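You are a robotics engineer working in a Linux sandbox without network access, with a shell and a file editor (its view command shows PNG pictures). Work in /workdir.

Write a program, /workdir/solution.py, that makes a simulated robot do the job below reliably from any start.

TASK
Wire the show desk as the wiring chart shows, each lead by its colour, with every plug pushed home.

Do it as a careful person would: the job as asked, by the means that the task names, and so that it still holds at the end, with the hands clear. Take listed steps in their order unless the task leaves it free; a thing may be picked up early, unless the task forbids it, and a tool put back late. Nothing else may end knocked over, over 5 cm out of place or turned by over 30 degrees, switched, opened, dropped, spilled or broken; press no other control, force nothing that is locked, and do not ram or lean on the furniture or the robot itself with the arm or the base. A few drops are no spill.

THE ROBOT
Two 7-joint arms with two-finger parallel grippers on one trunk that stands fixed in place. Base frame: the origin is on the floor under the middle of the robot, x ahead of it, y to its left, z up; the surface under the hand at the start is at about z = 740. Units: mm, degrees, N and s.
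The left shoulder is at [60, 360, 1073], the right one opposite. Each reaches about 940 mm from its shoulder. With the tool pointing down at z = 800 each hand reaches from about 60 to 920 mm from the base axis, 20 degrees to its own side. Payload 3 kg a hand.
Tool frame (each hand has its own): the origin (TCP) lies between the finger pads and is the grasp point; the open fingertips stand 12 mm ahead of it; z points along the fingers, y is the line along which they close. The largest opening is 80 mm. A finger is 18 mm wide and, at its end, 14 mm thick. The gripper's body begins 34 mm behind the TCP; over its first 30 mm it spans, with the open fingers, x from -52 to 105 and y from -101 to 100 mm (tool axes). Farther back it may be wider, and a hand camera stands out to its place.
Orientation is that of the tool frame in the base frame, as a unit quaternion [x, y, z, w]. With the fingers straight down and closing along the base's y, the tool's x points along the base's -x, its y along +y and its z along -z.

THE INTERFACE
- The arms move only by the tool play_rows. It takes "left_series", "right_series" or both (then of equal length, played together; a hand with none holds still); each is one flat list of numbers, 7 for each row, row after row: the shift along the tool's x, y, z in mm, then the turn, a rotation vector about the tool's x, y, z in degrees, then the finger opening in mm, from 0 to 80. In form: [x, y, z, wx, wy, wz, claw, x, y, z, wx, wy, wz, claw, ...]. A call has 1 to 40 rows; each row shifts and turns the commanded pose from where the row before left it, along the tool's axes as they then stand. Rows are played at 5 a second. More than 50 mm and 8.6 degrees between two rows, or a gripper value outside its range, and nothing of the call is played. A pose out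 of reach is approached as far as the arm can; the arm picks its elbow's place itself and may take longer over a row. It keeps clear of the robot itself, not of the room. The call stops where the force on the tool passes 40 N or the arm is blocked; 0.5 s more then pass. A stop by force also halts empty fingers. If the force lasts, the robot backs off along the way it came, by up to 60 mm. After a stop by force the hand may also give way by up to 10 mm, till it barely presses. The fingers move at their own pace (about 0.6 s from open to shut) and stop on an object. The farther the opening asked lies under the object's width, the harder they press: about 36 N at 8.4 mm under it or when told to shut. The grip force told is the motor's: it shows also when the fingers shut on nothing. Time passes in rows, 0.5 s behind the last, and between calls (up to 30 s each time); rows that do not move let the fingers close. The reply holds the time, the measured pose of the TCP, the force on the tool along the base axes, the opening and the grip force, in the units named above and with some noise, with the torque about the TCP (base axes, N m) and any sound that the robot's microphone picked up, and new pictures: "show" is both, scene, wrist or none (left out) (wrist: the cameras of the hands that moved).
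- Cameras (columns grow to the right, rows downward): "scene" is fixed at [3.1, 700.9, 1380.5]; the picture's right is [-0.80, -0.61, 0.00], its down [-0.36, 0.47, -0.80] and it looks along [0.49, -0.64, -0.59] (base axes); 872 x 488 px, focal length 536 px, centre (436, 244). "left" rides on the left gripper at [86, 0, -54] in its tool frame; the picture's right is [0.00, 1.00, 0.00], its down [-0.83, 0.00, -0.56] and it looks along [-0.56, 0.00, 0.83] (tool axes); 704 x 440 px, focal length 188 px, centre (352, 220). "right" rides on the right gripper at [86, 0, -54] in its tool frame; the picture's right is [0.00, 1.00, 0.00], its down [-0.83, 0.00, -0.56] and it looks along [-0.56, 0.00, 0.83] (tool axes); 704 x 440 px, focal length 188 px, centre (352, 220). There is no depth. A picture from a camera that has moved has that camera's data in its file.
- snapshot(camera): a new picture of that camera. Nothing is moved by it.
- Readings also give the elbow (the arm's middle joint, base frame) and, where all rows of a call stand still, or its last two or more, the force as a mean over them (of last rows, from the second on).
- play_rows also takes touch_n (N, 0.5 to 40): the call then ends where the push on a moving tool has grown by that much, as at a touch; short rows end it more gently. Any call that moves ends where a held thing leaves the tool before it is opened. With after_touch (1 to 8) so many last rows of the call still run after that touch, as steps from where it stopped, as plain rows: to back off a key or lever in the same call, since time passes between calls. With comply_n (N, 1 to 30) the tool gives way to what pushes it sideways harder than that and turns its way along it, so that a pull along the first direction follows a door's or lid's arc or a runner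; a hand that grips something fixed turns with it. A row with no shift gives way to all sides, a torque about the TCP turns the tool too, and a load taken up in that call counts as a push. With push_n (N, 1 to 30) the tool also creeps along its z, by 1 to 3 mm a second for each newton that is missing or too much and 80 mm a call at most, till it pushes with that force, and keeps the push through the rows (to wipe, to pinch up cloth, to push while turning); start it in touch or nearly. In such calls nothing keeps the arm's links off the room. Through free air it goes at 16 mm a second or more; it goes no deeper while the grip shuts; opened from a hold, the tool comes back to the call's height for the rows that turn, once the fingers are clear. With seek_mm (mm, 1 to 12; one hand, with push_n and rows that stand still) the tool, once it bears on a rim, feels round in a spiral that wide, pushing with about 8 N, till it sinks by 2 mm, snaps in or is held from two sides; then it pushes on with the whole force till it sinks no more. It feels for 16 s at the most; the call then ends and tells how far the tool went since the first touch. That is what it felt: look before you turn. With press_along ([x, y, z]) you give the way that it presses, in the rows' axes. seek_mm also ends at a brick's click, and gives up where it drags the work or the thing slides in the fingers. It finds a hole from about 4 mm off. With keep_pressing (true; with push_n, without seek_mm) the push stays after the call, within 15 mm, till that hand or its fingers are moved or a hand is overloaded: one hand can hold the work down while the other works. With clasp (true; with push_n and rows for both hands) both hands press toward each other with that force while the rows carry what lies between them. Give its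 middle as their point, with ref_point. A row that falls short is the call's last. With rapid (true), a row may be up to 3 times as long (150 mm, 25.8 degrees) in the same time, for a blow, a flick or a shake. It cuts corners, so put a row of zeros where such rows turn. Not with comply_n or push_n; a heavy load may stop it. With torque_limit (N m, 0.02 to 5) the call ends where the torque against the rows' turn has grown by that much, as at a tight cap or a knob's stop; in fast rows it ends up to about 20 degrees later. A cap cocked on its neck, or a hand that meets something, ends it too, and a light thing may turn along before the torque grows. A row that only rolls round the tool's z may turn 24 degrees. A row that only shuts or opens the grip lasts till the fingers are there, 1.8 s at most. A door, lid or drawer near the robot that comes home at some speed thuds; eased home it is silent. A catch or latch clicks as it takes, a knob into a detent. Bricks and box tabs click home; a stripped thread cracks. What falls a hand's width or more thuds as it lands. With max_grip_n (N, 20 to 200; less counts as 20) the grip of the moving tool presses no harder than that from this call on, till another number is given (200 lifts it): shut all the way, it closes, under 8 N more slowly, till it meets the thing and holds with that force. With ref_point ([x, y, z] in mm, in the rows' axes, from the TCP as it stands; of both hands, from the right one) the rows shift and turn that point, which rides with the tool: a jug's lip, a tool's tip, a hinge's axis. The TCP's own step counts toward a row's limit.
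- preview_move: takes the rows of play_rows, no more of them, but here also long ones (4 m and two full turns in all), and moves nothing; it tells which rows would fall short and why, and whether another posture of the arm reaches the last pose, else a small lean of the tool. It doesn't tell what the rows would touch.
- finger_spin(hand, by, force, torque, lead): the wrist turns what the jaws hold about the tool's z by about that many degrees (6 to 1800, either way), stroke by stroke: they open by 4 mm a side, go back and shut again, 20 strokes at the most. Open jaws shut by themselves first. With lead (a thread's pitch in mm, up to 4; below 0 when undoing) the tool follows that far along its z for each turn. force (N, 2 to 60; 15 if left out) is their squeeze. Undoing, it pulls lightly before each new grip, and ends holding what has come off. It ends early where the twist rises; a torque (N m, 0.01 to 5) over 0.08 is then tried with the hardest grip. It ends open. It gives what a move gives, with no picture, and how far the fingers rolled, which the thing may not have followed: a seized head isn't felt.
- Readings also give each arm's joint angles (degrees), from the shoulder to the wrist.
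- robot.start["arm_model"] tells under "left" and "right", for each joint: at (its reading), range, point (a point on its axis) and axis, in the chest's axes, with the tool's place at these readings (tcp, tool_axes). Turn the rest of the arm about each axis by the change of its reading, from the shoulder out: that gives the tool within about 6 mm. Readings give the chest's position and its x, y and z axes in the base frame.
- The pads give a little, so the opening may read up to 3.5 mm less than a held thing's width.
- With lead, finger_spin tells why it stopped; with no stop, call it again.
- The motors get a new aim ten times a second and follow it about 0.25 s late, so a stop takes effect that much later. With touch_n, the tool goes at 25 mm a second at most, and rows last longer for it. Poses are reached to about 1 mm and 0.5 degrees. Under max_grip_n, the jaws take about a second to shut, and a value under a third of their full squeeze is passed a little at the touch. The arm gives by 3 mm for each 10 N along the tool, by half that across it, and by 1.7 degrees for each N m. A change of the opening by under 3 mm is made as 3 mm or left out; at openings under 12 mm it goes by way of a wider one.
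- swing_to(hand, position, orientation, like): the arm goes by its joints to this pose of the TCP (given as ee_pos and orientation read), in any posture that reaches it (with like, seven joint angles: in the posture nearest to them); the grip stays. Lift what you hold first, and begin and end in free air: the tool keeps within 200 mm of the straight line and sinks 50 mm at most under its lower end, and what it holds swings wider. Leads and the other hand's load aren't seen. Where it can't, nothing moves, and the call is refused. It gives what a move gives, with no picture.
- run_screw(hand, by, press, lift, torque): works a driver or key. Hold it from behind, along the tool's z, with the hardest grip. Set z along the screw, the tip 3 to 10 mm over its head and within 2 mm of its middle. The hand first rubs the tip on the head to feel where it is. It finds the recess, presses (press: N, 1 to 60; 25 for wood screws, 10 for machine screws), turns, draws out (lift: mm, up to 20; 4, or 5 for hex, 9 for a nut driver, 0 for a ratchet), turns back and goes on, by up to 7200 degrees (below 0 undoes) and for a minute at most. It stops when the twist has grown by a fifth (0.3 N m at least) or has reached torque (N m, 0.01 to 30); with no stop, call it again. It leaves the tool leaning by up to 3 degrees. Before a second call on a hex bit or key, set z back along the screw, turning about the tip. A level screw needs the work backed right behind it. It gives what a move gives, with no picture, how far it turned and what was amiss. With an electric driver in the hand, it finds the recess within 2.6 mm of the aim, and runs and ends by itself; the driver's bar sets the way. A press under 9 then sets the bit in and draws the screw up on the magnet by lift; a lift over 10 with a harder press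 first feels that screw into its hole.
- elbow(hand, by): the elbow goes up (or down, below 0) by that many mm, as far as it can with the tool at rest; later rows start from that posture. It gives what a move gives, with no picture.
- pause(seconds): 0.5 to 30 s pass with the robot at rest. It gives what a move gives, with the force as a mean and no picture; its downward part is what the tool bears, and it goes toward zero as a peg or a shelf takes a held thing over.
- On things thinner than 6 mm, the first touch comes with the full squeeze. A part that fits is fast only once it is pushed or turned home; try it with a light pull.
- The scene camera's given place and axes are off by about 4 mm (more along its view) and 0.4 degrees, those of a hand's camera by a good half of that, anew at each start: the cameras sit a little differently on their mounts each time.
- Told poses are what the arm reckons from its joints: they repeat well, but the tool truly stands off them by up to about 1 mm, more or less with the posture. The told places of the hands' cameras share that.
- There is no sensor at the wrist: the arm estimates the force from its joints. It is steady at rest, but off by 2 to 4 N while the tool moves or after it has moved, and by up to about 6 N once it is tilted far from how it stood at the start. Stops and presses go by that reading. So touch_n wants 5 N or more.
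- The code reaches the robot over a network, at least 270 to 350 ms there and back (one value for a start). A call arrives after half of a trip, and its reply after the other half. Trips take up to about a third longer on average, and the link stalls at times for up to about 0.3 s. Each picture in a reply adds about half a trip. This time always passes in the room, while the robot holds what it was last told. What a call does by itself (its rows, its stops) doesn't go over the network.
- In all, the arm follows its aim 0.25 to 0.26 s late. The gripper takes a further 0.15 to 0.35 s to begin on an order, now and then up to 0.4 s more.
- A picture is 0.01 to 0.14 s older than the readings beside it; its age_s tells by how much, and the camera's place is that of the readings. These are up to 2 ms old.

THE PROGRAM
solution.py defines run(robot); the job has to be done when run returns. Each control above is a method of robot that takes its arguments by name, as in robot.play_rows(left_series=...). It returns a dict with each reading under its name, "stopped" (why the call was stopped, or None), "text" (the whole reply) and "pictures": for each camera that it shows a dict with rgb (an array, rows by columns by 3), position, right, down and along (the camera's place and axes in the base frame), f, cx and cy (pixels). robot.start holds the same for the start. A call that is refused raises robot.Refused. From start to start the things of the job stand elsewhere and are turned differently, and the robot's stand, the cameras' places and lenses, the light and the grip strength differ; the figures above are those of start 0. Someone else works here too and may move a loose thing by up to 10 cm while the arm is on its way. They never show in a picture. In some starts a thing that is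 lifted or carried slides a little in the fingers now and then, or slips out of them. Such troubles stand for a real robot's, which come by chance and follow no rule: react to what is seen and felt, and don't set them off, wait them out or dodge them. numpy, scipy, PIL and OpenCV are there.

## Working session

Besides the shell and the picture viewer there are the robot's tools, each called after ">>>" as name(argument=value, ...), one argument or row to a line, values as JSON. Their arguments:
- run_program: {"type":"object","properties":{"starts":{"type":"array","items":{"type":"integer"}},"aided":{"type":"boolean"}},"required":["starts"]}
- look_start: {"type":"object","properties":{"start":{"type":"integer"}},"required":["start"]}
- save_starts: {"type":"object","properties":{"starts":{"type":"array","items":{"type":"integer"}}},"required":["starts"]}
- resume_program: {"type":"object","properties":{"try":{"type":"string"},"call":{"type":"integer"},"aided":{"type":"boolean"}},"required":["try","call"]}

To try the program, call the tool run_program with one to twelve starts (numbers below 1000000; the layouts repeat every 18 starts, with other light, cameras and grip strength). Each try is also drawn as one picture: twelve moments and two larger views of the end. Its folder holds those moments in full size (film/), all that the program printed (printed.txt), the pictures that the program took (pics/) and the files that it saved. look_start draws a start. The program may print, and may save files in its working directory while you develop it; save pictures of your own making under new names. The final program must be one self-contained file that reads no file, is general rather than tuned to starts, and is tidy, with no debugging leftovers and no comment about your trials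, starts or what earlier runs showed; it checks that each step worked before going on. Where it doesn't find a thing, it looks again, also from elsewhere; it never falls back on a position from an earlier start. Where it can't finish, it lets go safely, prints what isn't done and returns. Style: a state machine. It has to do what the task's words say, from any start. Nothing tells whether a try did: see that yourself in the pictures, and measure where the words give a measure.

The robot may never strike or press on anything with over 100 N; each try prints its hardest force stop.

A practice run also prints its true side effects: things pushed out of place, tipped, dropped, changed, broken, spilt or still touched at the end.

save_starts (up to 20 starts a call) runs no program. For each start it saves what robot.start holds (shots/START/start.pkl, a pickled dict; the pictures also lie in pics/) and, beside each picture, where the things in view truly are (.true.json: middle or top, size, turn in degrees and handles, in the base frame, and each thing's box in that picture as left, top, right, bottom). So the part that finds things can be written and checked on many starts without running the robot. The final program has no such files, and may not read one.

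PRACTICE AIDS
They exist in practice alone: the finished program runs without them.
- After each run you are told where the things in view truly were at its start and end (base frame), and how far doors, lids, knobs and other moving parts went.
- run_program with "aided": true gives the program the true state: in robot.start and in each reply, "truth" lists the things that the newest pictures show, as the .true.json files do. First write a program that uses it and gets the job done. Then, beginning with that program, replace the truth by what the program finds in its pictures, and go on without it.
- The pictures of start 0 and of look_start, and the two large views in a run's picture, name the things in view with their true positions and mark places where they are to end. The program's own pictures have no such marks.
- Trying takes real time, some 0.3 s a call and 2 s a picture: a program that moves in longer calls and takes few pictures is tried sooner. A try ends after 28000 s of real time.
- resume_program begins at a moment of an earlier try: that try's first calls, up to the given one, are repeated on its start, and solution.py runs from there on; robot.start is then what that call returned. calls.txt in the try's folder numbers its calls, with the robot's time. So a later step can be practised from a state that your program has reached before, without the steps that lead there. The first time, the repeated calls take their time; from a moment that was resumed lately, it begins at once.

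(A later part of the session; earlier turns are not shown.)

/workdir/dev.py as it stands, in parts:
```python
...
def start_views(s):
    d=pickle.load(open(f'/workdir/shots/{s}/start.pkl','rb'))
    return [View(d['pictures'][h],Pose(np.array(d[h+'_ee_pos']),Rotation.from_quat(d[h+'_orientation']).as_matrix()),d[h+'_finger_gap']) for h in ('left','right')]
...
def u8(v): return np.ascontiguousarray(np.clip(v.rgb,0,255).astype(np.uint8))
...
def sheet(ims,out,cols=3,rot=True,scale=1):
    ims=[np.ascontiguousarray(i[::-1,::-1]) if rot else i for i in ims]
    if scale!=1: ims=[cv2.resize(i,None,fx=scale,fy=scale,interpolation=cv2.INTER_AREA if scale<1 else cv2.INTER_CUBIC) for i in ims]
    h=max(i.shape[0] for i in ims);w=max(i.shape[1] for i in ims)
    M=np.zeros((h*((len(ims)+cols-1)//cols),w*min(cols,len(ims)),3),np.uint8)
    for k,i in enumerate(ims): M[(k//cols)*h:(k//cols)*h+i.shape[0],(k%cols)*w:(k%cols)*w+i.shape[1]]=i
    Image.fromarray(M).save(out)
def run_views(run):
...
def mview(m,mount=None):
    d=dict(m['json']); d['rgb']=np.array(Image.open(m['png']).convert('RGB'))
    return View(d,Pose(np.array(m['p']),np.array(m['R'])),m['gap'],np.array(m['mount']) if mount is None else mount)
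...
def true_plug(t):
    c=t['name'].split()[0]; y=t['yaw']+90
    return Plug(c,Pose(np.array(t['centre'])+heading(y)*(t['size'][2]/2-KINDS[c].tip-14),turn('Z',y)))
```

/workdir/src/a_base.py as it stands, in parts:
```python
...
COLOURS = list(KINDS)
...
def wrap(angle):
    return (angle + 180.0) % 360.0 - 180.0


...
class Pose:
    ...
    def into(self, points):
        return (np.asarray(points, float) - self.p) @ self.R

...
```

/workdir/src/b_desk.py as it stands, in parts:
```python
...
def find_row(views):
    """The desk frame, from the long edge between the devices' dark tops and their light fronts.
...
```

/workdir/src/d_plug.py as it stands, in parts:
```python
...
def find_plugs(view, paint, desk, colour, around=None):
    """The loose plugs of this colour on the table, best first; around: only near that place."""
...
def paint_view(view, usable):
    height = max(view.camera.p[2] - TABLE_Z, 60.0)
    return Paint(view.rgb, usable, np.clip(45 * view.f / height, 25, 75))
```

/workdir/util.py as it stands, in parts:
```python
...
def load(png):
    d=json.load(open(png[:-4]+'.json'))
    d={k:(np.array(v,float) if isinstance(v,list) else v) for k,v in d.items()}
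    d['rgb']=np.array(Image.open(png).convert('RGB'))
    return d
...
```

View /workdir/runs/005_start0/film.png

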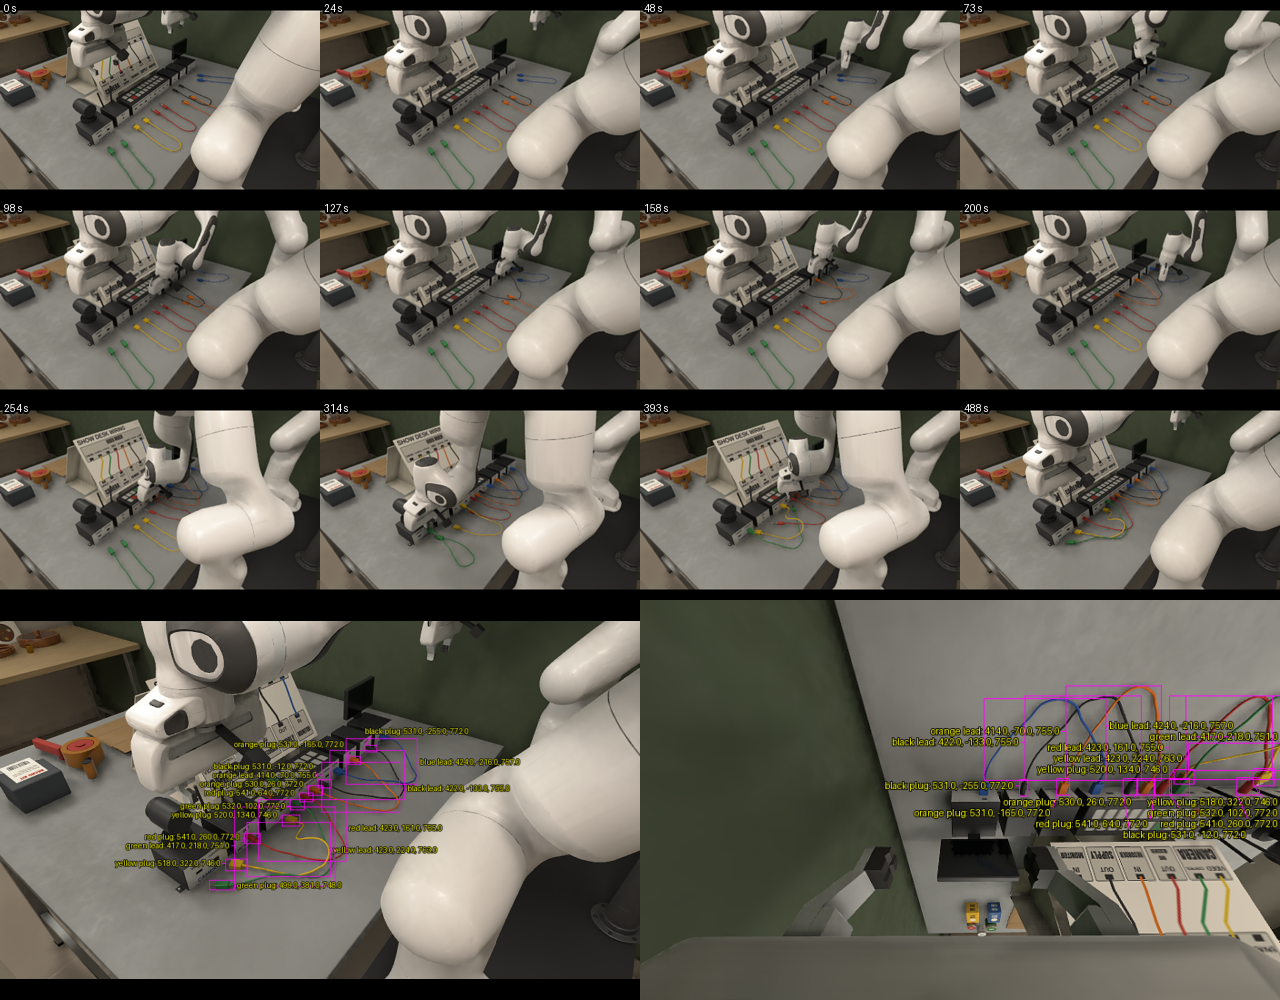

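```bash
cd /workdir && cat src/b_desk.py src/c_colour.py src/d_plug.py
```

```text
# ---------------------------------------------------------------------------------- the devices

def find_row(views):
    """The desk frame, from the long edge between the devices' dark tops and their light fronts.

    Its origin lies at the middle of that edge.  None where no such edge shows.
    """
    along, depth = np.arange(-600.0, 601.0, 4.0), np.arange(330.0, 900.0, 2.0)
    grid = np.stack(np.broadcast_arrays(depth[:, None], along, DEVICE_TOP_Z), axis=-1)
    logs = [np.where(v.open, np.log(v.grey + 8), np.nan) for v in views]
    best = (0.0, None, None, None)
    for yaw in np.arange(-30.0, 30.1, 1.0):
        points = grid @ turn('Z', yaw).T
        edge = np.zeros(grid.shape[:2])
        for view, log in zip(views, logs):
            level = view.sample(log, points, np.nan)
            front = np.roll(level, 2, axis=0)
            top = np.maximum(np.roll(level, -2, axis=0), np.roll(level, -4, axis=0))
            edge = np.maximum(edge, np.clip(np.nan_to_num(front - top) / 0.6, 0, 1) ** 2)
        score = edge[5:-5].sum(axis=1)
        k = int(score.argmax()) + 5
        if score.max() > best[0]:
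            best = (score.max(), yaw, depth[k], edge[k - 2:k + 3].max(axis=0))
    score, yaw, front, edge = best
    if score < 70:
        return None
    runs, _ = ndimage.label(ndimage.binary_closing(ndimage.binary_opening(edge > 0.3, [1] * 4), [1] * 25))
    span = along[runs == np.bincount(runs[runs > 0]).argmax()]
    return Pose(turn('Z', yaw) @ [front, (span[0] + span[-1]) / 2, 0.0], turn('Z', yaw))


def socket_marks(view, desk):
    """The pixels at the middles of the dark sockets that this view shows on the light panels."""
    cell = 0.5
    along = desk.into(view.camera.p)[1] + np.arange(230.0, -230.0, -cell)
    height = SOCKET_Z + np.arange(24.0, -24.0, -cell)
    points = desk.out(np.stack(np.broadcast_arrays(0.0, along, height[:, None]), axis=-1))
    level = cv2.GaussianBlur(view.sample(view.grey, points), (0, 0), 1.0)
    seen = view.sees(points)
    panel = cv2.morphologyEx(level, cv2.MORPH_CLOSE, np.ones((29, 41), np.uint8))
    panel = np.minimum(panel, cv2.morphologyEx(level, cv2.MORPH_CLOSE, np.ones((1, 45), np.uint8)))
    dark = 1 - level / np.maximum(panel, 1)
    blobs, count = ndimage.label(ndimage.binary_opening(dark > 0.25, disc(7)))
    marks = []
    for k, (rows, cols) in enumerate(ndimage.find_objects(blobs), 1):
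        blob = blobs == k
        tall, wide = (rows.stop - rows.start) * cell, (cols.stop - cols.start) * cell
        near = ndimage.binary_dilation(blob, iterations=4)
        ring = ndimage.binary_dilation(near, iterations=5) & ~near
        if not (4 <= tall <= 14 and 5 <= wide <= 20 and blob[rows, cols].mean() > 0.65):
            continue
        if not seen[ring].all() or np.percentile(level[ring], 5) < 0.72 * np.median(level[ring]):
            continue
        weight = np.clip(dark / np.median(dark[blob]) - 0.25, 0, 0.5) * near
        middle = np.tensordot(weight, points, 2) / weight.sum()
        if abs(middle[2] - SOCKET_Z) < 13:
            marks.append(view.project(middle))
    return marks


def measure_sockets(views, desk):
    """Fits one camera's mount error and the line of sockets to views from several sides.

    Returns the mount error and the sockets' poses from left to right, or None.
    """
    mount, found = np.zeros(6), None
    for _ in range(2):
        marks = []
        for view in views:
            view.camera = view.told.nudged(mount)
            marks += [(desk.into(view.on_plane(pixel, desk.p, desk.R[:, 0]))[1], view, pixel)
                      for pixel in socket_marks(view, desk)]
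        marks.sort(key=lambda mark: -mark[0])
        groups = np.split(np.arange(len(marks)), np.flatnonzero(np.diff([m[0] for m in marks]) < -14) + 1)
        groups = [[marks[k] for k in group] for group in groups if len(group) >= 2]
        if len(groups) < 5:
            return None

        def unpack(x):
            frame = desk.nudged([x[6], 0, 0, 0, 0, x[7]])
            return frame, [frame.out([0.0, y, SOCKET_Z]) for y in x[8:]]

        def errors(x):
            cameras = {id(view): view.told.nudged(x[:6]) for view in views}
            misses = [(view.project(point, cameras[id(view)]) - pixel) / 0.4
                      for point, group in zip(unpack(x)[1], groups) for _, view, pixel in group]
            return np.concatenate([*misses, x[:3] / 5.0, x[3:6] / 0.3])

        first = [*mount, 0.0, 0.0, *(np.median([m[0] for m in group]) for group in groups)]
        fit = least_squares(errors, first, loss='soft_l1')
        mount, (desk, points) = fit.x[:6], unpack(fit.x)
        found = mount, [Pose(point, desk.R) for point in points]
    return found if np.median(np.abs(fit.fun[:-6])) < 2.0 else None


# ---------------------------------------------------------------------------------- colours

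HUE_BANDS = {                       # lowest hue, highest hue, least chroma against the grey level
    'yellow': (36, 66, 0.30), 'green': (100, 170, 0.15), 'red': (-20, 13, 0.25),
    'orange': (13, 36, 0.40), 'blue': (195, 245, 0.22),
}


class Paint:
    """Which pixels of a picture have which lead's colour, once its greys are made neutral."""

    def __init__(self, rgb, usable, span):
        """span: a width in pixels that no black thing of interest fills."""
        grey = rgb.mean(axis=2)
        plain = usable & (grey > 0.8 * np.median(grey[usable])) & (np.ptp(rgb, axis=2) < 0.3 * grey)
        white = np.median(rgb[plain if plain.sum() > 200 else usable], axis=0)
        self.rgb = cv2.GaussianBlur((rgb / np.maximum(white, 1)).astype(np.float32), (0, 0), 0.6)
        self.grey = self.rgb.mean(axis=2)
        hue = cv2.cvtColor(self.rgb, cv2.COLOR_RGB2HSV)[..., 0]
        chroma = np.ptp(self.rgb, axis=2) / np.clip(self.grey * 1.4, 0.5, 1.0)
        self.masks = {colour: ((hue - low) % 360 < high - low) & (chroma > least) & usable
                      for colour, (low, high, least) in HUE_BANDS.items()}
        self.hued = np.any(list(self.masks.values()), axis=0)
        ground = cv2.morphologyEx(np.minimum(self.grey, 1.15), cv2.MORPH_CLOSE, disc(int(span) | 1))
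        self.shade = self.grey / np.maximum(ground, 0.05)
        self.masks['black'] = (self.shade < 0.6) & (np.ptp(self.rgb, axis=2) < 0.13) & usable & ~self.hued

    def strength(self, colour):
        """An image that is about 1 on this colour and 0 on the greys around it."""
        if colour == 'black':
            return -np.log(self.grey + 0.1) / 0.8
        angle = np.radians(KINDS[colour].hue)
        tint = self.rgb @ np.cos(angle - np.radians([0, 120, 240])).astype(np.float32)
        tint /= np.sqrt(self.grey + 0.05)
        own = self.masks[colour]
        tint[self.hued & ~own] = 0
        return np.clip(tint / (np.median(tint[own]) if own.any() else 1.0), -0.2, 1.0)


# ---------------------------------------------------------------------------------- the chart

def read_chart(view, desk):
    """For each colour, the number of its port on the mixer and on the devices, from the left.

    None unless the whole chart shows.
    """
    along, rise = np.arange(340.0, -340.0, -1.0), np.arange(340.0, 0.0, -1.0)[:, None]
    easel = desk.out(np.stack(np.broadcast_arrays(110 + 0.5 * rise, along, DEVICE_TOP_Z + 0.87 * rise), axis=-1))
    paint = Paint(view.sample(view.rgb, easel), view.sees(easel), 41)
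    ends = []
    for colour in HUE_BANDS:
        parts, _ = ndimage.label(paint.masks[colour])
        strokes = []
        for k, (rows, _) in enumerate(ndimage.find_objects(parts), 1):
            part, tall = parts == k, rows.stop - rows.start
            if tall > 40 and part.sum() < 20 * tall:
                strokes.append([(np.flatnonzero(part[row]).mean(), row) for row in (rows.start, rows.stop - 1)])
        ends += sorted(strokes, key=lambda s: s[0][1] - s[1][1])[:1]
    if len(ends) < 3:
        return None
    ink = paint.rgb.min(axis=2)
    readings = []
    for line, inward, count in zip(np.transpose(ends, (1, 0, 2)), (1, -1), (MIXER_PORTS, DEVICE_PORTS)):
        slope = np.median([(a[1] - b[1]) / (a[0] - b[0] + 1e-6) for a, b in itertools.combinations(line, 2)])
        cols = np.arange(ink.shape[1], dtype=float)
        rows = slope * cols + np.median(line[:, 1] - slope * line[:, 0])
        level = np.min([pixel_values(ink, np.column_stack([cols, rows - inward * d])) for d in (0, 2)], axis=0)
        paper = np.median(level[int(line[:, 0].min()):int(line[:, 0].max()) + 1])
        runs, _ = ndimage.label(level < 0.6 * paper)
        width = np.median(np.bincount(runs)[runs[line[:, 0].astype(int)]])
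        ports = [(s.start + s.stop) // 2 for s, in ndimage.find_objects(runs)
                 if 0.7 * width < s.stop - s.start < 1.4 * width
                 and line[:, 0].min() - 8 * width < s.start < line[:, 0].max() + 8 * width]
        reading = {}
        for number, col in enumerate(ports):
            first, last = sorted(int(rows[col] + inward * width * d) for d in (0.65, 1.1))
            stub = np.s_[first:last + 1, max(col - 5, 0):col + 6]
            share = {colour: paint.masks[colour][stub].mean() for colour in COLOURS}
            colour = max(share, key=share.get)
            if share[colour] > 0.2:
                reading.setdefault(colour, []).append(number)
        if len(ports) != count or any(len(reading.get(colour, [])) != 1 for colour in COLOURS):
            return None
        readings.append(reading)
    return {colour: (readings[0][colour][0], readings[1][colour][0]) for colour in COLOURS}


# ---------------------------------------------------------------------------------- the plugs
# A plug's frame has its origin in the middle of the body, x toward the tip and z up.

ON_TABLE = np.array([6.0, 6.0, 0.3, 2.0, 1.0, 12.0])    # how far a fit may stray: shifts, turns
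IN_HAND = np.array([1.0, 0.4, 4.0, 1.0, 8.0, 1.5])
IN_SOCKET = np.array([6.0, 0.7, 0.3, 1.0, 0.5, 1.5])


def rod(radii_at):
    """The rims of a round solid along x, from pairs of x and radius."""
    angles = np.linspace(0, 2 * np.pi, 24, endpoint=False)
    return np.vstack([np.column_stack([np.full(24, x), r * np.cos(angles), r * np.sin(angles)])
                      for x, r in radii_at])


def body_points(kind):
    if kind.round:
        r, x = kind.width / 2, BODY / 2
        return rod([(-x, r - 0.5), (0.5 - x, r), (x - 0.5, r), (x, r - 0.5)])
    half, bevel = np.array([BODY, kind.width, kind.height]) / 2, 1.3
    return np.vstack([box([-1, 1], [-1, 1], [-1, 1]) * (half - bevel * (1 - axis)) for axis in np.eye(3)])


def tip_points(kind):
    if kind.round:
        return rod([(BODY / 2, 3.2), (BODY / 2 + kind.tip, 3.2)])
    return box([BODY / 2, BODY / 2 + kind.tip], np.array([-1, 1]) * (kind.width / 2 - 2.5),
               np.array([-1, 1]) * (kind.height / 2 - 2.5))


BOOT_POINTS = rod([(-BODY / 2, 3.4), (-BODY / 2 - BOOT, 2.6)])


@dataclass
class Plug:
    colour: str
    pose: Pose
    match: float = 0.0              # the share of its outline that the picture bears out

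    @property
    def kind(self):
        return KINDS[self.colour]


def fit_plug(view, paint, colour, guess, freedom, hidden=None, reach=5.0):
    """Moves a plug from the guessed pose till its outline lies on the picture's edges."""
    kind = KINDS[colour]
    strength, body = paint.strength(colour), body_points(kind)
    hidden = ~view.open if hidden is None else hidden
    foreign = (hidden | (paint.hued & ~paint.masks[colour])).astype(np.float32)
    change, match = np.zeros(7), 0.0      # the pose's change, and the outline's swell in pixels
    freedom = np.append(freedom, 0.4)
    for span in (reach, reach, 3.0, 2.0, 2.0):
        pose = guess.nudged(change[:6])
        hull = cv2.convexHull(view.project(pose.out(body)).astype(np.float32), returnPoints=False)[:, 0]
        points, normals = [], []
        for a, b in zip(body[hull], body[np.roll(hull, -1)]):
            start, end = view.project(pose.out([a, b]))
            length = np.linalg.norm(end - start)
            count = max(int(round(length / 1.5)), int(length > 0.7))
            points += [a + (b - a) * (k + 0.5) / count for k in range(count)]
            normals += [np.array([end[1] - start[1], start[0] - end[0]]) / (length + 1e-9)] * count
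        if not 8 < len(points) < 600:
            return Plug(colour, guess)
        points, normals = np.array(points), np.array(normals)
        pixels = view.project(pose.out(points))
        covers = [view.outline(pose.out(BOOT_POINTS))]
        if colour == 'black':
            covers.append(view.outline(pose.out(tip_points(kind))))
        free = np.array([all(cv2.pointPolygonTest(c, tuple(map(float, p)), True) < -1.5 for c in covers)
                         for p in pixels + normals])
        free &= pixel_values(foreign, pixels + 1.5 * normals, 1.0) + pixel_values(foreign, pixels - normals, 1.0) < 0.2
        if free.sum() < 8:
            return Plug(colour, pose)
        points, normals, pixels = points[free], normals[free], pixels[free]
        steps = np.arange(-span - 1, span + 1.01, 0.25)
        profile = pixel_values(strength, pixels[:, None] + steps[:, None] * normals[:, None])
        drop, steps = profile[:, :-8] - profile[:, 8:], steps[4:-4]
        peak = (drop * (1 - 0.3 * (steps / span) ** 2)).argmax(axis=1)
        height = drop[np.arange(len(peak)), peak]
        near = np.clip(drop - 0.7 * height[:, None], 0, None) * (np.abs(steps - steps[peak][:, None]) < 1.6)
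        target = pixels + normals * ((near @ steps) / (near.sum(axis=1) + 1e-9))[:, None]
        weight = np.clip(height / 0.3, 0, 1) * (height > 0.1)

        def misses(x):
            return ((view.project(guess.nudged(x[:6]).out(points)) - target) * normals).sum(axis=1) + x[6]

        change = least_squares(lambda x: np.concatenate([misses(x) * weight / 0.7, x / freedom]),
                               change, loss='soft_l1', xtol=1e-3, ftol=1e-3, max_nfev=8).x
        match = np.mean(weight * (np.abs(misses(change)) < 1.0))
    return Plug(colour, guess.nudged(change[:6]), match)


def tail_share(view, paint, plug):
    """How well the picture shows a cord of the plug's colour behind it and none ahead of it."""
    own = paint.masks[plug.colour].astype(np.float32)
    covered = (paint.hued & ~paint.masks[plug.colour]) | ~view.open
    own[covered] = 0.5
    shares = []
    for way in (-1, 1):
        steps = np.arange(3.0, 28.0, 2.0)
        bends = np.arange(-4, 5)[:, None] * 2.0 * (np.clip(steps - BOOT, 0, None) / 18) ** 1.5
        line = np.stack(np.broadcast_arrays(way * (BODY / 2 + steps), bends, -steps / 12), axis=-1)
        shares.append(view.sample(own, plug.pose.out(line), 0.5).mean(axis=1).max())
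    return shares[0] - 0.5 * shares[1]


def find_plugs(view, paint, desk, colour, around=None):
    """The loose plugs of this colour on the table, best first; around: only near that place."""
    kind, cell = KINDS[colour], 1.5
    middle, half = (view.camera.p, 450.0) if around is None else (around, 45.0)
    x, y, _ = desk.into(middle)
    grid = np.stack(np.broadcast_arrays(np.arange(max(x - half, -420), min(x + half, -12), cell)[:, None],
                                        np.arange(y - half, y + half, cell), TABLE_Z + kind.height / 2), axis=-1)
    points = desk.out(grid)
    own = paint.masks[colour].astype(np.float32)
    fill = ndimage.gaussian_filter(view.sample(own, points), 4.0 / cell)
    fill -= 0.5 * ndimage.uniform_filter(fill, int(50 / cell))
    peaks = np.argwhere((fill > 0.5) & (fill == ndimage.maximum_filter(fill, int(16 / cell))))
    inside = box(np.linspace(-12, 12, 7), np.linspace(-1, 1, 3) * (kind.width / 2 - 2), [0])
    beside = box(np.linspace(-12, 12, 7), np.array([-1, 1]) * (kind.width / 2 + 4), [0])
    tail = box(np.arange(-17, -38, -4), [0], [-1])
    plugs = []
    for peak in sorted(map(tuple, peaks), key=lambda peak: -fill[peak])[:8]:
        if any(np.linalg.norm(plug.pose.p - points[peak]) < 14 for plug in plugs):
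            continue
        yaws = np.arange(0.0, 360.0, 6.0)
        axes = np.array([turn('Z', yaw) for yaw in yaws])
        shifts = box(np.arange(-9, 10, 3), [-2, 0, 2], [0])

        def cover(local):
            places = np.einsum('yij,skj->yski', axes, shifts[:, None] + local) + points[peak]
            return view.sample(own, places).mean(axis=2)

        score = cover(inside) - 0.6 * cover(beside) + 0.5 * cover(tail) - 0.3 * cover(tail[:2] * [-1, 1, 1])
        k, j = np.unravel_index(score.argmax(), score.shape)
        plug = fit_plug(view, paint, colour, Pose(points[peak] + axes[k] @ shifts[j], axes[k]), ON_TABLE)
        back = Plug(colour, plug.pose.nudged([0, 0, 0, 0, 0, 180]), plug.match)
        plug = max(plug, back, key=lambda candidate: tail_share(view, paint, candidate))
        body = view.stencil(plug.pose.out(body_points(kind))) & view.open & ~(paint.hued & ~paint.masks[colour])
        if plug.match > 0.5 and body.sum() > 40 and own[body].mean() > 0.6 and tail_share(view, paint, plug) > 0.2:
            plugs.append(plug)
    plugs.sort(key=lambda plug: -plug.match)
    return [plug for k, plug in enumerate(plugs)
            if all(np.linalg.norm(plug.pose.p - better.pose.p) > 11 for better in plugs[:k])]


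def paint_view(view, usable):
    height = max(view.camera.p[2] - TABLE_Z, 60.0)
    return Paint(view.rgb, usable, np.clip(45 * view.f / height, 25, 75))
```

```bash
cd /workdir && cat dev.py mont.py; ls runs/005_start0/pics | wc -l; python3 - <<'E'
import json
for i,l in enumerate(open('/workdir/runs/005_start0/views.jsonl')):
    d=json.loads(l); print(i,d['t'],d['by'],d['tag'],end=' | ')
E
```

```text
import glob,os,pickle,json,sys,time
src=''.join(open(f).read() for f in sorted(glob.glob('/workdir/src/[a-y]_*.py')))
exec(compile(src,'src','exec'))
from PIL import Image
def start_views(s):
    d=pickle.load(open(f'/workdir/shots/{s}/start.pkl','rb'))
    return [View(d['pictures'][h],Pose(np.array(d[h+'_ee_pos']),Rotation.from_quat(d[h+'_orientation']).as_matrix()),d[h+'_finger_gap']) for h in ('left','right')]
CAMR=np.array([[0,1,0],[-0.8275,0,-0.5615],[-0.5615,0,0.8275]]).T
def file_view(png,gap=80,mount=np.zeros(6)):
    d=json.load(open(png[:-4]+'.json')); d['rgb']=np.array(Image.open(png).convert('RGB'))
    R=np.column_stack([d[k] for k in ('right','down','along')])@CAMR.T
    return View(d,Pose(np.array(d['position'])-R@CAMERA_IN_TOOL,R),gap,mount)
def u8(v): return np.ascontiguousarray(np.clip(v.rgb,0,255).astype(np.uint8))
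def poly(im,px,col=(255,0,255),closed=True,s=1):
    cv2.polylines(im,[np.round(((np.clip(px,-3000,3000)+.5)*s-.5)*16).astype(np.int32)],closed,col,1,cv2.LINE_AA,shift=4)
def sheet(ims,out,cols=3,rot=True,scale=1):
    ims=[np.ascontiguousarray(i[::-1,::-1]) if rot else i for i in ims]
    if scale!=1: ims=[cv2.resize(i,None,fx=scale,fy=scale,interpolation=cv2.INTER_AREA if scale<1 else cv2.INTER_CUBIC) for i in ims]
    h=max(i.shape[0] for i in ims);w=max(i.shape[1] for i in ims)
    M=np.zeros((h*((len(ims)+cols-1)//cols),w*min(cols,len(ims)),3),np.uint8)
    for k,i in enumerate(ims): M[(k//cols)*h:(k//cols)*h+i.shape[0],(k%cols)*w:(k%cols)*w+i.shape[1]]=i
    Image.fromarray(M).save(out)
def run_views(run):
    run=glob.glob(f'/workdir/runs/{run}*')[0]
    pics=[(f[:-5]+'.png',json.load(open(f))) for f in sorted(glob.glob(run+'/pics/*.json')) if 'true' not in f]
    out=[];k0=0
    for l in open(run+'/views.jsonl'):
        m=json.loads(l)
        c=[k for k,(f,j) in enumerate(pics) if m['hand'] in f and np.allclose(j['position'],m['cam'],atol=.06) and np.allclose(j['along'],m['along'],atol=3e-4)]
        c2=[k for k in c if k>=k0] or c[-1:]
        if not c2: continue
        k=c2[0]; k0=k+1
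        m['png']=pics[k][0]; m['json']=pics[k][1]; out.append(m)
    return out
def mview(m,mount=None):
    d=dict(m['json']); d['rgb']=np.array(Image.open(m['png']).convert('RGB'))
    return View(d,Pose(np.array(m['p']),np.array(m['R'])),m['gap'],np.array(m['mount']) if mount is None else mount)
np.set_printoptions(precision=1,suppress=True,linewidth=200)
def draw_plug(im,v,pl,s=1,col=(255,0,255)):
    for P in (body_points(pl.kind),BOOT_POINTS,tip_points(pl.kind)): poly(im,v.outline(pl.pose.out(P)),col,s=s)
PAL=dict(yellow=(255,255,0),green=(0,200,0),red=(255,0,0),orange=(255,130,0),black=(0,0,0),blue=(0,80,255))
def paint_im(p):
    im=np.full(p.grey.shape+(3,),200,np.uint8)
    for c,m in p.masks.items(): im[m]=PAL[c]
    return im
def true_plug(t):
    c=t['name'].split()[0]; y=t['yaw']+90
    return Plug(c,Pose(np.array(t['centre'])+heading(y)*(t['size'][2]/2-KINDS[c].tip-14),turn('Z',y)))
import sys
from PIL import Image, ImageDraw
def mont(files,out,cols=2,rot=True,scale=1,crop=None):
    ims=[]
    for f in files:
        im=Image.open(f).convert('RGB')
        if rot and 'scene' not in f and 'film' not in f: im=im.rotate(180)
        if crop: im=im.crop(crop)
        if scale!=1: im=im.resize((int(im.width*scale),int(im.height*scale)),Image.LANCZOS)
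        ImageDraw.Draw(im).text((3,3),f.split('/')[-1],fill=(255,255,0))
        ims.append(im)
    w=max(i.width for i in ims);h=max(i.height for i in ims)
    M=Image.new('RGB',(w*min(cols,len(ims)),h*((len(ims)+cols-1)//cols)))
    for k,i in enumerate(ims): M.paste(i,((k%cols)*w,(k//cols)*h))
    M.save(out)
if __name__=='__main__':
    import argparse
    a=argparse.ArgumentParser();a.add_argument('out');a.add_argument('files',nargs='+');a.add_argument('-c',type=int,default=2);a.add_argument('-s',type=float,default=1);a.add_argument('--crop',default=None);a.add_argument('--norot',action='store_true')
    a=a.parse_args()
    mont(a.files,a.out,a.c,not a.norot,a.s,tuple(map(int,a.crop.split(','))) if a.crop else None)
256
0 0.0 find_desk find_desk | 1 0.0 find_desk find_desk | 2 6.2 look find_chart | 3 10.1 look find_sockets | 4 12.3 look find_sockets | 5 15.3 look find_sockets | 6 17.6 look find_sockets | 7 20.4 look find_sockets | 8 28.9 look find_sockets | 9 30.9 look find_sockets | 10 33.7 look find_sockets | 11 36.0 look find_sockets | 12 38.9 look find_sockets | 13 42.3 look choose | 14 45.8 look pick blue device | 15 51.2 pick pick blue device | 16 52.8 pick pick blue device | 17 57.3 look carry blue device | 18 60.9 insert insert blue device | 19 67.4 insert insert blue device | 20 71.0 look let_go blue device | 21 73.2 look choose blue device | 22 76.3 look pick black mixer | 23 81.6 pick pick black mixer | 24 83.5 pick pick black mixer | 25 88.1 look carry black mixer | 26 91.8 insert insert black mixer | 27 96.0 insert insert black mixer | 28 99.5 look let_go black mixer | 29 102.0 look choose black mixer | 30 105.2 look pick black device | 31 110.5 pick pick black device | 32 112.4 pick pick black device | 33 117.0 look carry black device | 34 120.6 insert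 insert black device | 35 125.3 insert insert black device | 36 128.8 look let_go black device | 37 130.9 look choose black device | 38 133.7 look pick orange device | 39 139.3 pick pick orange device | 40 140.9 pick pick orange device | 41 146.3 look carry orange device | 42 149.9 insert insert orange device | 43 154.5 insert insert orange device | 44 158.1 look let_go orange device | 45 160.2 look choose orange device | 46 163.9 look pick orange mixer | 47 169.2 pick pick orange mixer | 48 171.0 pick pick orange mixer | 49 176.3 look carry orange mixer | 50 179.9 insert insert orange mixer | 51 186.2 insert insert orange mixer | 52 189.9 look let_go orange mixer | 53 192.5 look choose orange mixer | 54 195.6 look pick blue mixer | 55 201.0 pick pick blue mixer | 56 202.9 pick pick blue mixer | 57 209.5 look carry blue mixer | 58 213.1 insert insert blue mixer | 59 217.9 insert insert blue mixer | 60 221.6 look let_go blue mixer | 61 227.4 look choose blue mixer | 62 230.5 look pick red mixer | 63 235.4 pick pick red mixer | 64 237.3 pick pick red mixer | 65 241.4 look carry red mixer | 66 244.4 insert insert red mixer | 67 253.5 insert insert red mixer | 68 257.1 look let_go red mixer | 69 259.4 look choose red mixer | 70 262.0 look pick yellow mixer | 71 267.4 pick pick yellow mixer | 72 269.4 pick pick yellow mixer | 73 273.9 look carry yellow mixer | 74 277.5 insert insert yellow mixer | 75 282.1 insert insert yellow mixer | 76 285.9 look let_go yellow mixer | 77 288.0 look choose yellow mixer | 78 291.4 look pick green device | 79 296.8 pick pick green device | 80 298.4 pick pick green device | 81 302.9 look carry green device | 82 306.4 insert insert green device | 83 310.6 insert insert green device | 84 314.2 look let_go green device | 85 316.4 look choose green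 device | 86 319.5 look pick red device | 87 324.8 pick pick red device | 88 326.7 pick pick red device | 89 331.7 look carry red device | 90 334.8 insert insert red device | 91 350.8 insert insert red device | 92 354.7 look let_go red device | 93 356.9 look choose red device | 94 360.0 look pick yellow device | 95 365.1 pick pick yellow device | 96 367.1 pick pick yellow device | 97 372.5 look choose yellow device | 98 375.8 look pick green mixer | 99 381.4 pick pick green mixer | 100 383.3 pick pick green mixer | 101 389.1 look choose green mixer | 102 392.7 look pick green mixer | 103 398.2 pick pick green mixer | 104 400.1 pick pick green mixer | 105 404.5 look carry green mixer | 106 407.9 insert insert green mixer | 107 412.4 insert insert green mixer | 108 416.0 look let_go green mixer | 109 418.3 look choose green mixer | 110 421.6 look pick red device | 111 426.4 pick pick red device | 112 428.2 pick pick red device | 113 432.9 look carry red device | 114 435.9 insert insert red device | 115 441.9 insert insert red device | 116 445.3 look let_go red device | 117 447.5 look choose red device | 118 450.5 look pick yellow device | 119 456.4 pick pick yellow device | 120 458.5 pick pick yellow device | 121 463.5 look choose yellow device | 122 466.5 look pick yellow device | 123 472.8 pick pick yellow device | 124 474.6 pick pick yellow device | 125 479.9 look finish yellow device | 126 484.9 look finish yellow device | 
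```

```bash
cd /workdir && cat > sv.py <<'E'
# usage: sv.py run out idx... [-c cols -s scale]
import sys,argparse
from dev import *
a=argparse.ArgumentParser();a.add_argument('run');a.add_argument('out');a.add_argument('idx',nargs='+',type=int);a.add_argument('-c',type=int,default=3);a.add_argument('-s',type=float,default=1);a.add_argument('--crop',default=None)
a=a.parse_args()
V=run_views(a.run)
ims=[]
for i in a.idx:
    im=np.ascontiguousarray(u8(mview(V[i]))[::-1,::-1])
    if a.crop:
        l,t,r,b=map(int,a.crop.split(',')); im=np.ascontiguousarray(im[t:b,l:r])
    if a.s!=1: im=cv2.resize(im,None,fx=a.s,fy=a.s,interpolation=cv2.INTER_AREA if a.s<1 else cv2.INTER_CUBIC)
    cv2.putText(im,f"{i} {V[i]['t']} {V[i]['tag']}",(3,12),0,0.42,(255,0,255),1,cv2.LINE_AA)
    ims.append(im)
sheet(ims,a.out,a.c,rot=False)
E
python3 sv.py 005_start0 v/a.png 61 69 77 85 93 97 101 109 117 -c 3 --crop 100,30,640,340
```

```text
(no output)
```

View /workdir/v/a.png

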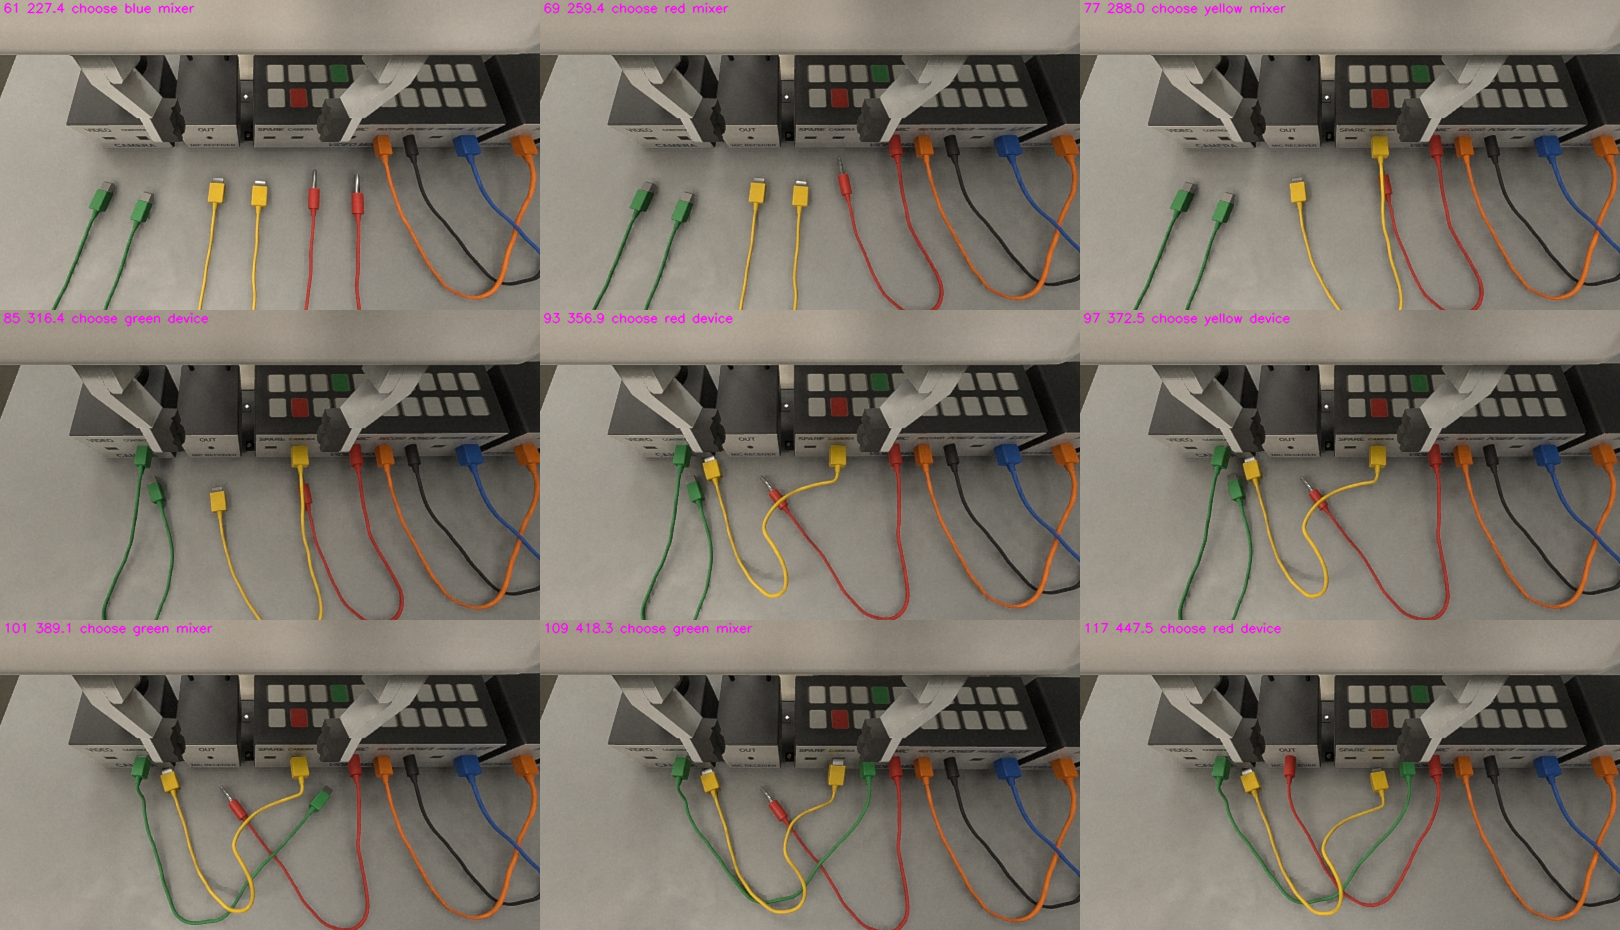

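```bash
cd /workdir && cat > lay.py <<'E'
from dev import *
L={}
for s in range(18):
    T={}
    for f in glob.glob(f'shots/{s}/pics/*.true.json'):
        d=json.load(open(f))
        for t in (d if isinstance(d,list) else d.get('things',d)):
            T[(t['name'],tuple(t.get('centre',t.get('top',[]))))]=t
    if s==0: print(sorted({k[0] for k in T}))
    V=start_views(s); desk=find_row(V)
    out=[]
    for (n,_),t in T.items():
        if n.endswith('plug'):
            p=true_plug(t); q=desk.into(p.pose.p); out.append((p.colour,q[0],q[1],wrap(p.pose.yaw)))
    for c in COLOURS:
        if sum(o[0]==c for o in out)<2:
            v=V[1] if c in('blue','black','orange') else V[0]
            for p in find_plugs(v,paint_view(v,v.open),desk,c)[:2]:
                q=desk.into(p.pose.p)
                if all(o[0]!=c or np.hypot(o[1]-q[0],o[2]-q[1])>20 for o in out): out.append((c,q[0],q[1],wrap(p.pose.yaw)))
    out.sort(key=lambda o:-o[2]); L[s]=(desk.p.tolist(),out)
    print(s,desk.p[:2],' '.join(f"{'K' if c=='black' else c[0].upper()}({-x:.0f},{y:.0f},{a:.0f})" for c,x,y,a in out))
pickle.dump(L,open('layouts.pkl','wb'))
E
python3 lay.py; python3 -c "import mujoco" ; nproc
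```

```text
['black lead', 'black plug', 'blue lead', 'green lead', 'green plug', 'orange lead', 'orange plug', 'red lead', 'red plug', 'yellow lead', 'yellow plug']
0 [544.   4.] G(81,407,-15) G(96,349,-15) Y(72,248,-5) Y(77,188,-5) R(81,112,-7) R(87,53,-7) O(152,-42,-4) K(44,-103,-7) O(162,-103,-6) K(47,-164,-6) B(107,-293,27) B(80,-346,28)
1 [594. -48.] G(105,358,11) G(110,301,8) Y(86,257,-7) Y(81,198,-3) R(101,100,25) R(76,46,25) K(87,-22,28) K(62,-77,26) O(147,-97,-12) O(173,-154,-9) B(45,-255,-31) B(77,-305,-33)
2 [596. -42.] G(164,348,10) G(153,289,10) Y(73,221,8) Y(64,162,8) R(116,117,7) R(115,56,2) K(88,0,-13) K(101,-59,-14) O(182,-112,31) O(149,-163,34) B(74,-236,-31) B(106,-287,-30)
3 [546.9 -46.5] G(127,352,-19) G(148,296,-19) Y(65,248,-11) Y(78,189,-11) R(108,126,-14) R(123,68,-13) K(76,25,6) K(71,-35,6) O(95,-111,14) O(81,-169,14) B(125,-280,32) B(91,-330,33)
4 [696. -96.] G(95,403,4) G(91,343,4) Y(39,209,-29) Y(68,157,-29) R(66,94,-25) R(92,39,-25) K(76,-52,8) K(67,-112,8) O(159,-148,25) O(133,-203,25) B(105,-314,27) B(78,-367,26)
5 [596. -44.] G(50,411,0) G(50,351,0) Y(156,231,20) Y(138,175,15) R(125,101,-15) R(139,56,-15) K(97,0,-19) K(117,-57,-19) O(98,-124,-18) O(117,-181,-18) B(57,-284,-7) B(65,-344,-8)
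6 [648.  56.] G(96,365,-17) G(114,307,-17) Y(59,259,-3) Y(62,199,-3) R(65,99,0) R(65,39,0) K(111,-49,26) K(88,-105,26) O(144,-154,4) O(134,-215,9) B(64,-316,-6) B(70,-376,-5)
7 [596.   2.] G(135,374,23) G(110,319,20) Y(113,221,-13) Y(136,169,-17) R(125,150,-155) R(120,91,166) K(49,-8,-16) K(64,-66,-16) O(80,-147,-18) O(99,-204,-18) B(93,-268,-28)
8 [598. -92.] G(111,373,-27) G(138,319,-27) Y(97,214,-3) Y(100,154,-3) R(113,97,8) R(105,38,8) K(46,-37,2) O(153,-47,-4) K(44,-98,2) O(157,-107,-4) B(98,-235,-14) B(112,-293,-15)
9 [644.  54.] G(127,329,-5) G(133,269,-5) Y(127,228,5) Y(122,168,5) R(70,94,-1) R(71,34,0) K(49,-50,-10) O(137,-103,-2) K(59,-109,-10) O(139,-163,-2) B(95,-294,-4) B(99,-354,-5)
10 [696.   4.] G(102,391,12) G(85,332,16) Y(101,256,-34) Y(135,206,-34) R(122,136,9) R(113,77,9) O(150,-35,4) K(50,-58,-33) O(146,-95,4) K(83,-108,-33) B(57,-161,12) B(45,-221,12)
11 [546.   0.] G(79,396,5) G(73,337,5) Y(105,216,-30) Y(135,164,-30) R(88,86,-1) R(89,25,-1) K(136,-22,24) K(132,-62,22) O(64,-153,-17) O(83,-209,-19)
12 [694. -94.] G(135,325,-2) G(137,265,-2) Y(167,197,10) Y(157,138,10) R(63,111,-3) R(66,50,-2) K(128,9,4) K(124,-51,4) O(181,-123,21) O(159,-179,20) B(157,-277,-14) B(199,-323,-13)
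13 [ 598. -138.] G(158,368,33) G(120,323,34) Y(95,240,-19) Y(113,181,-13) R(95,111,-8) R(103,51,-8) K(71,-18,-22) K(93,-74,-22) O(92,-138,22) O(69,-193,22) B(159,-253,-23) B(185,-304,-26)
14 [ 646. -138.] G(99,339,5) G(94,280,5) Y(85,224,37) Y(48,176,39) R(96,113,-1) R(102,54,-8) K(105,-13,4) K(101,-73,4) O(93,-174,-3) O(96,-233,-3) B(179,-250,-34) B(212,-301,-35)
15 [644. -96.] G(127,350,-9) G(136,290,-9) Y(117,219,25) Y(91,165,26) R(82,120,1) R(82,60,0) K(54,-35,-20) K(75,-92,-20) O(102,-153,2) O(100,-213,2) B(182,-238,23) B(159,-293,22)
16 [694. -42.] G(142,360,18) G(123,303,18) Y(64,230,21) Y(43,174,21) R(88,120,9) R(78,61,9) K(72,19,11) K(60,-40,11) O(106,-147,-19) O(126,-204,-18) B(97,-286,-26) B(124,-340,-26)
17 [546. -46.] G(80,373,18) G(66,314,17) Y(131,196,-33) R(76,149,4) Y(163,146,-33) R(72,88,4) K(75,-21,2) K(73,-81,2) O(61,-166,-20) O(82,-222,-20) B(91,-306,13) B(77,-365,13)
2
```

```bash
cd /workdir && python3 sv.py 005_start0 v/a.png 13 21 29 37 45 53 -c 2 --crop 60,30,700,440 -s 1.25
```

```text
(no output)
```

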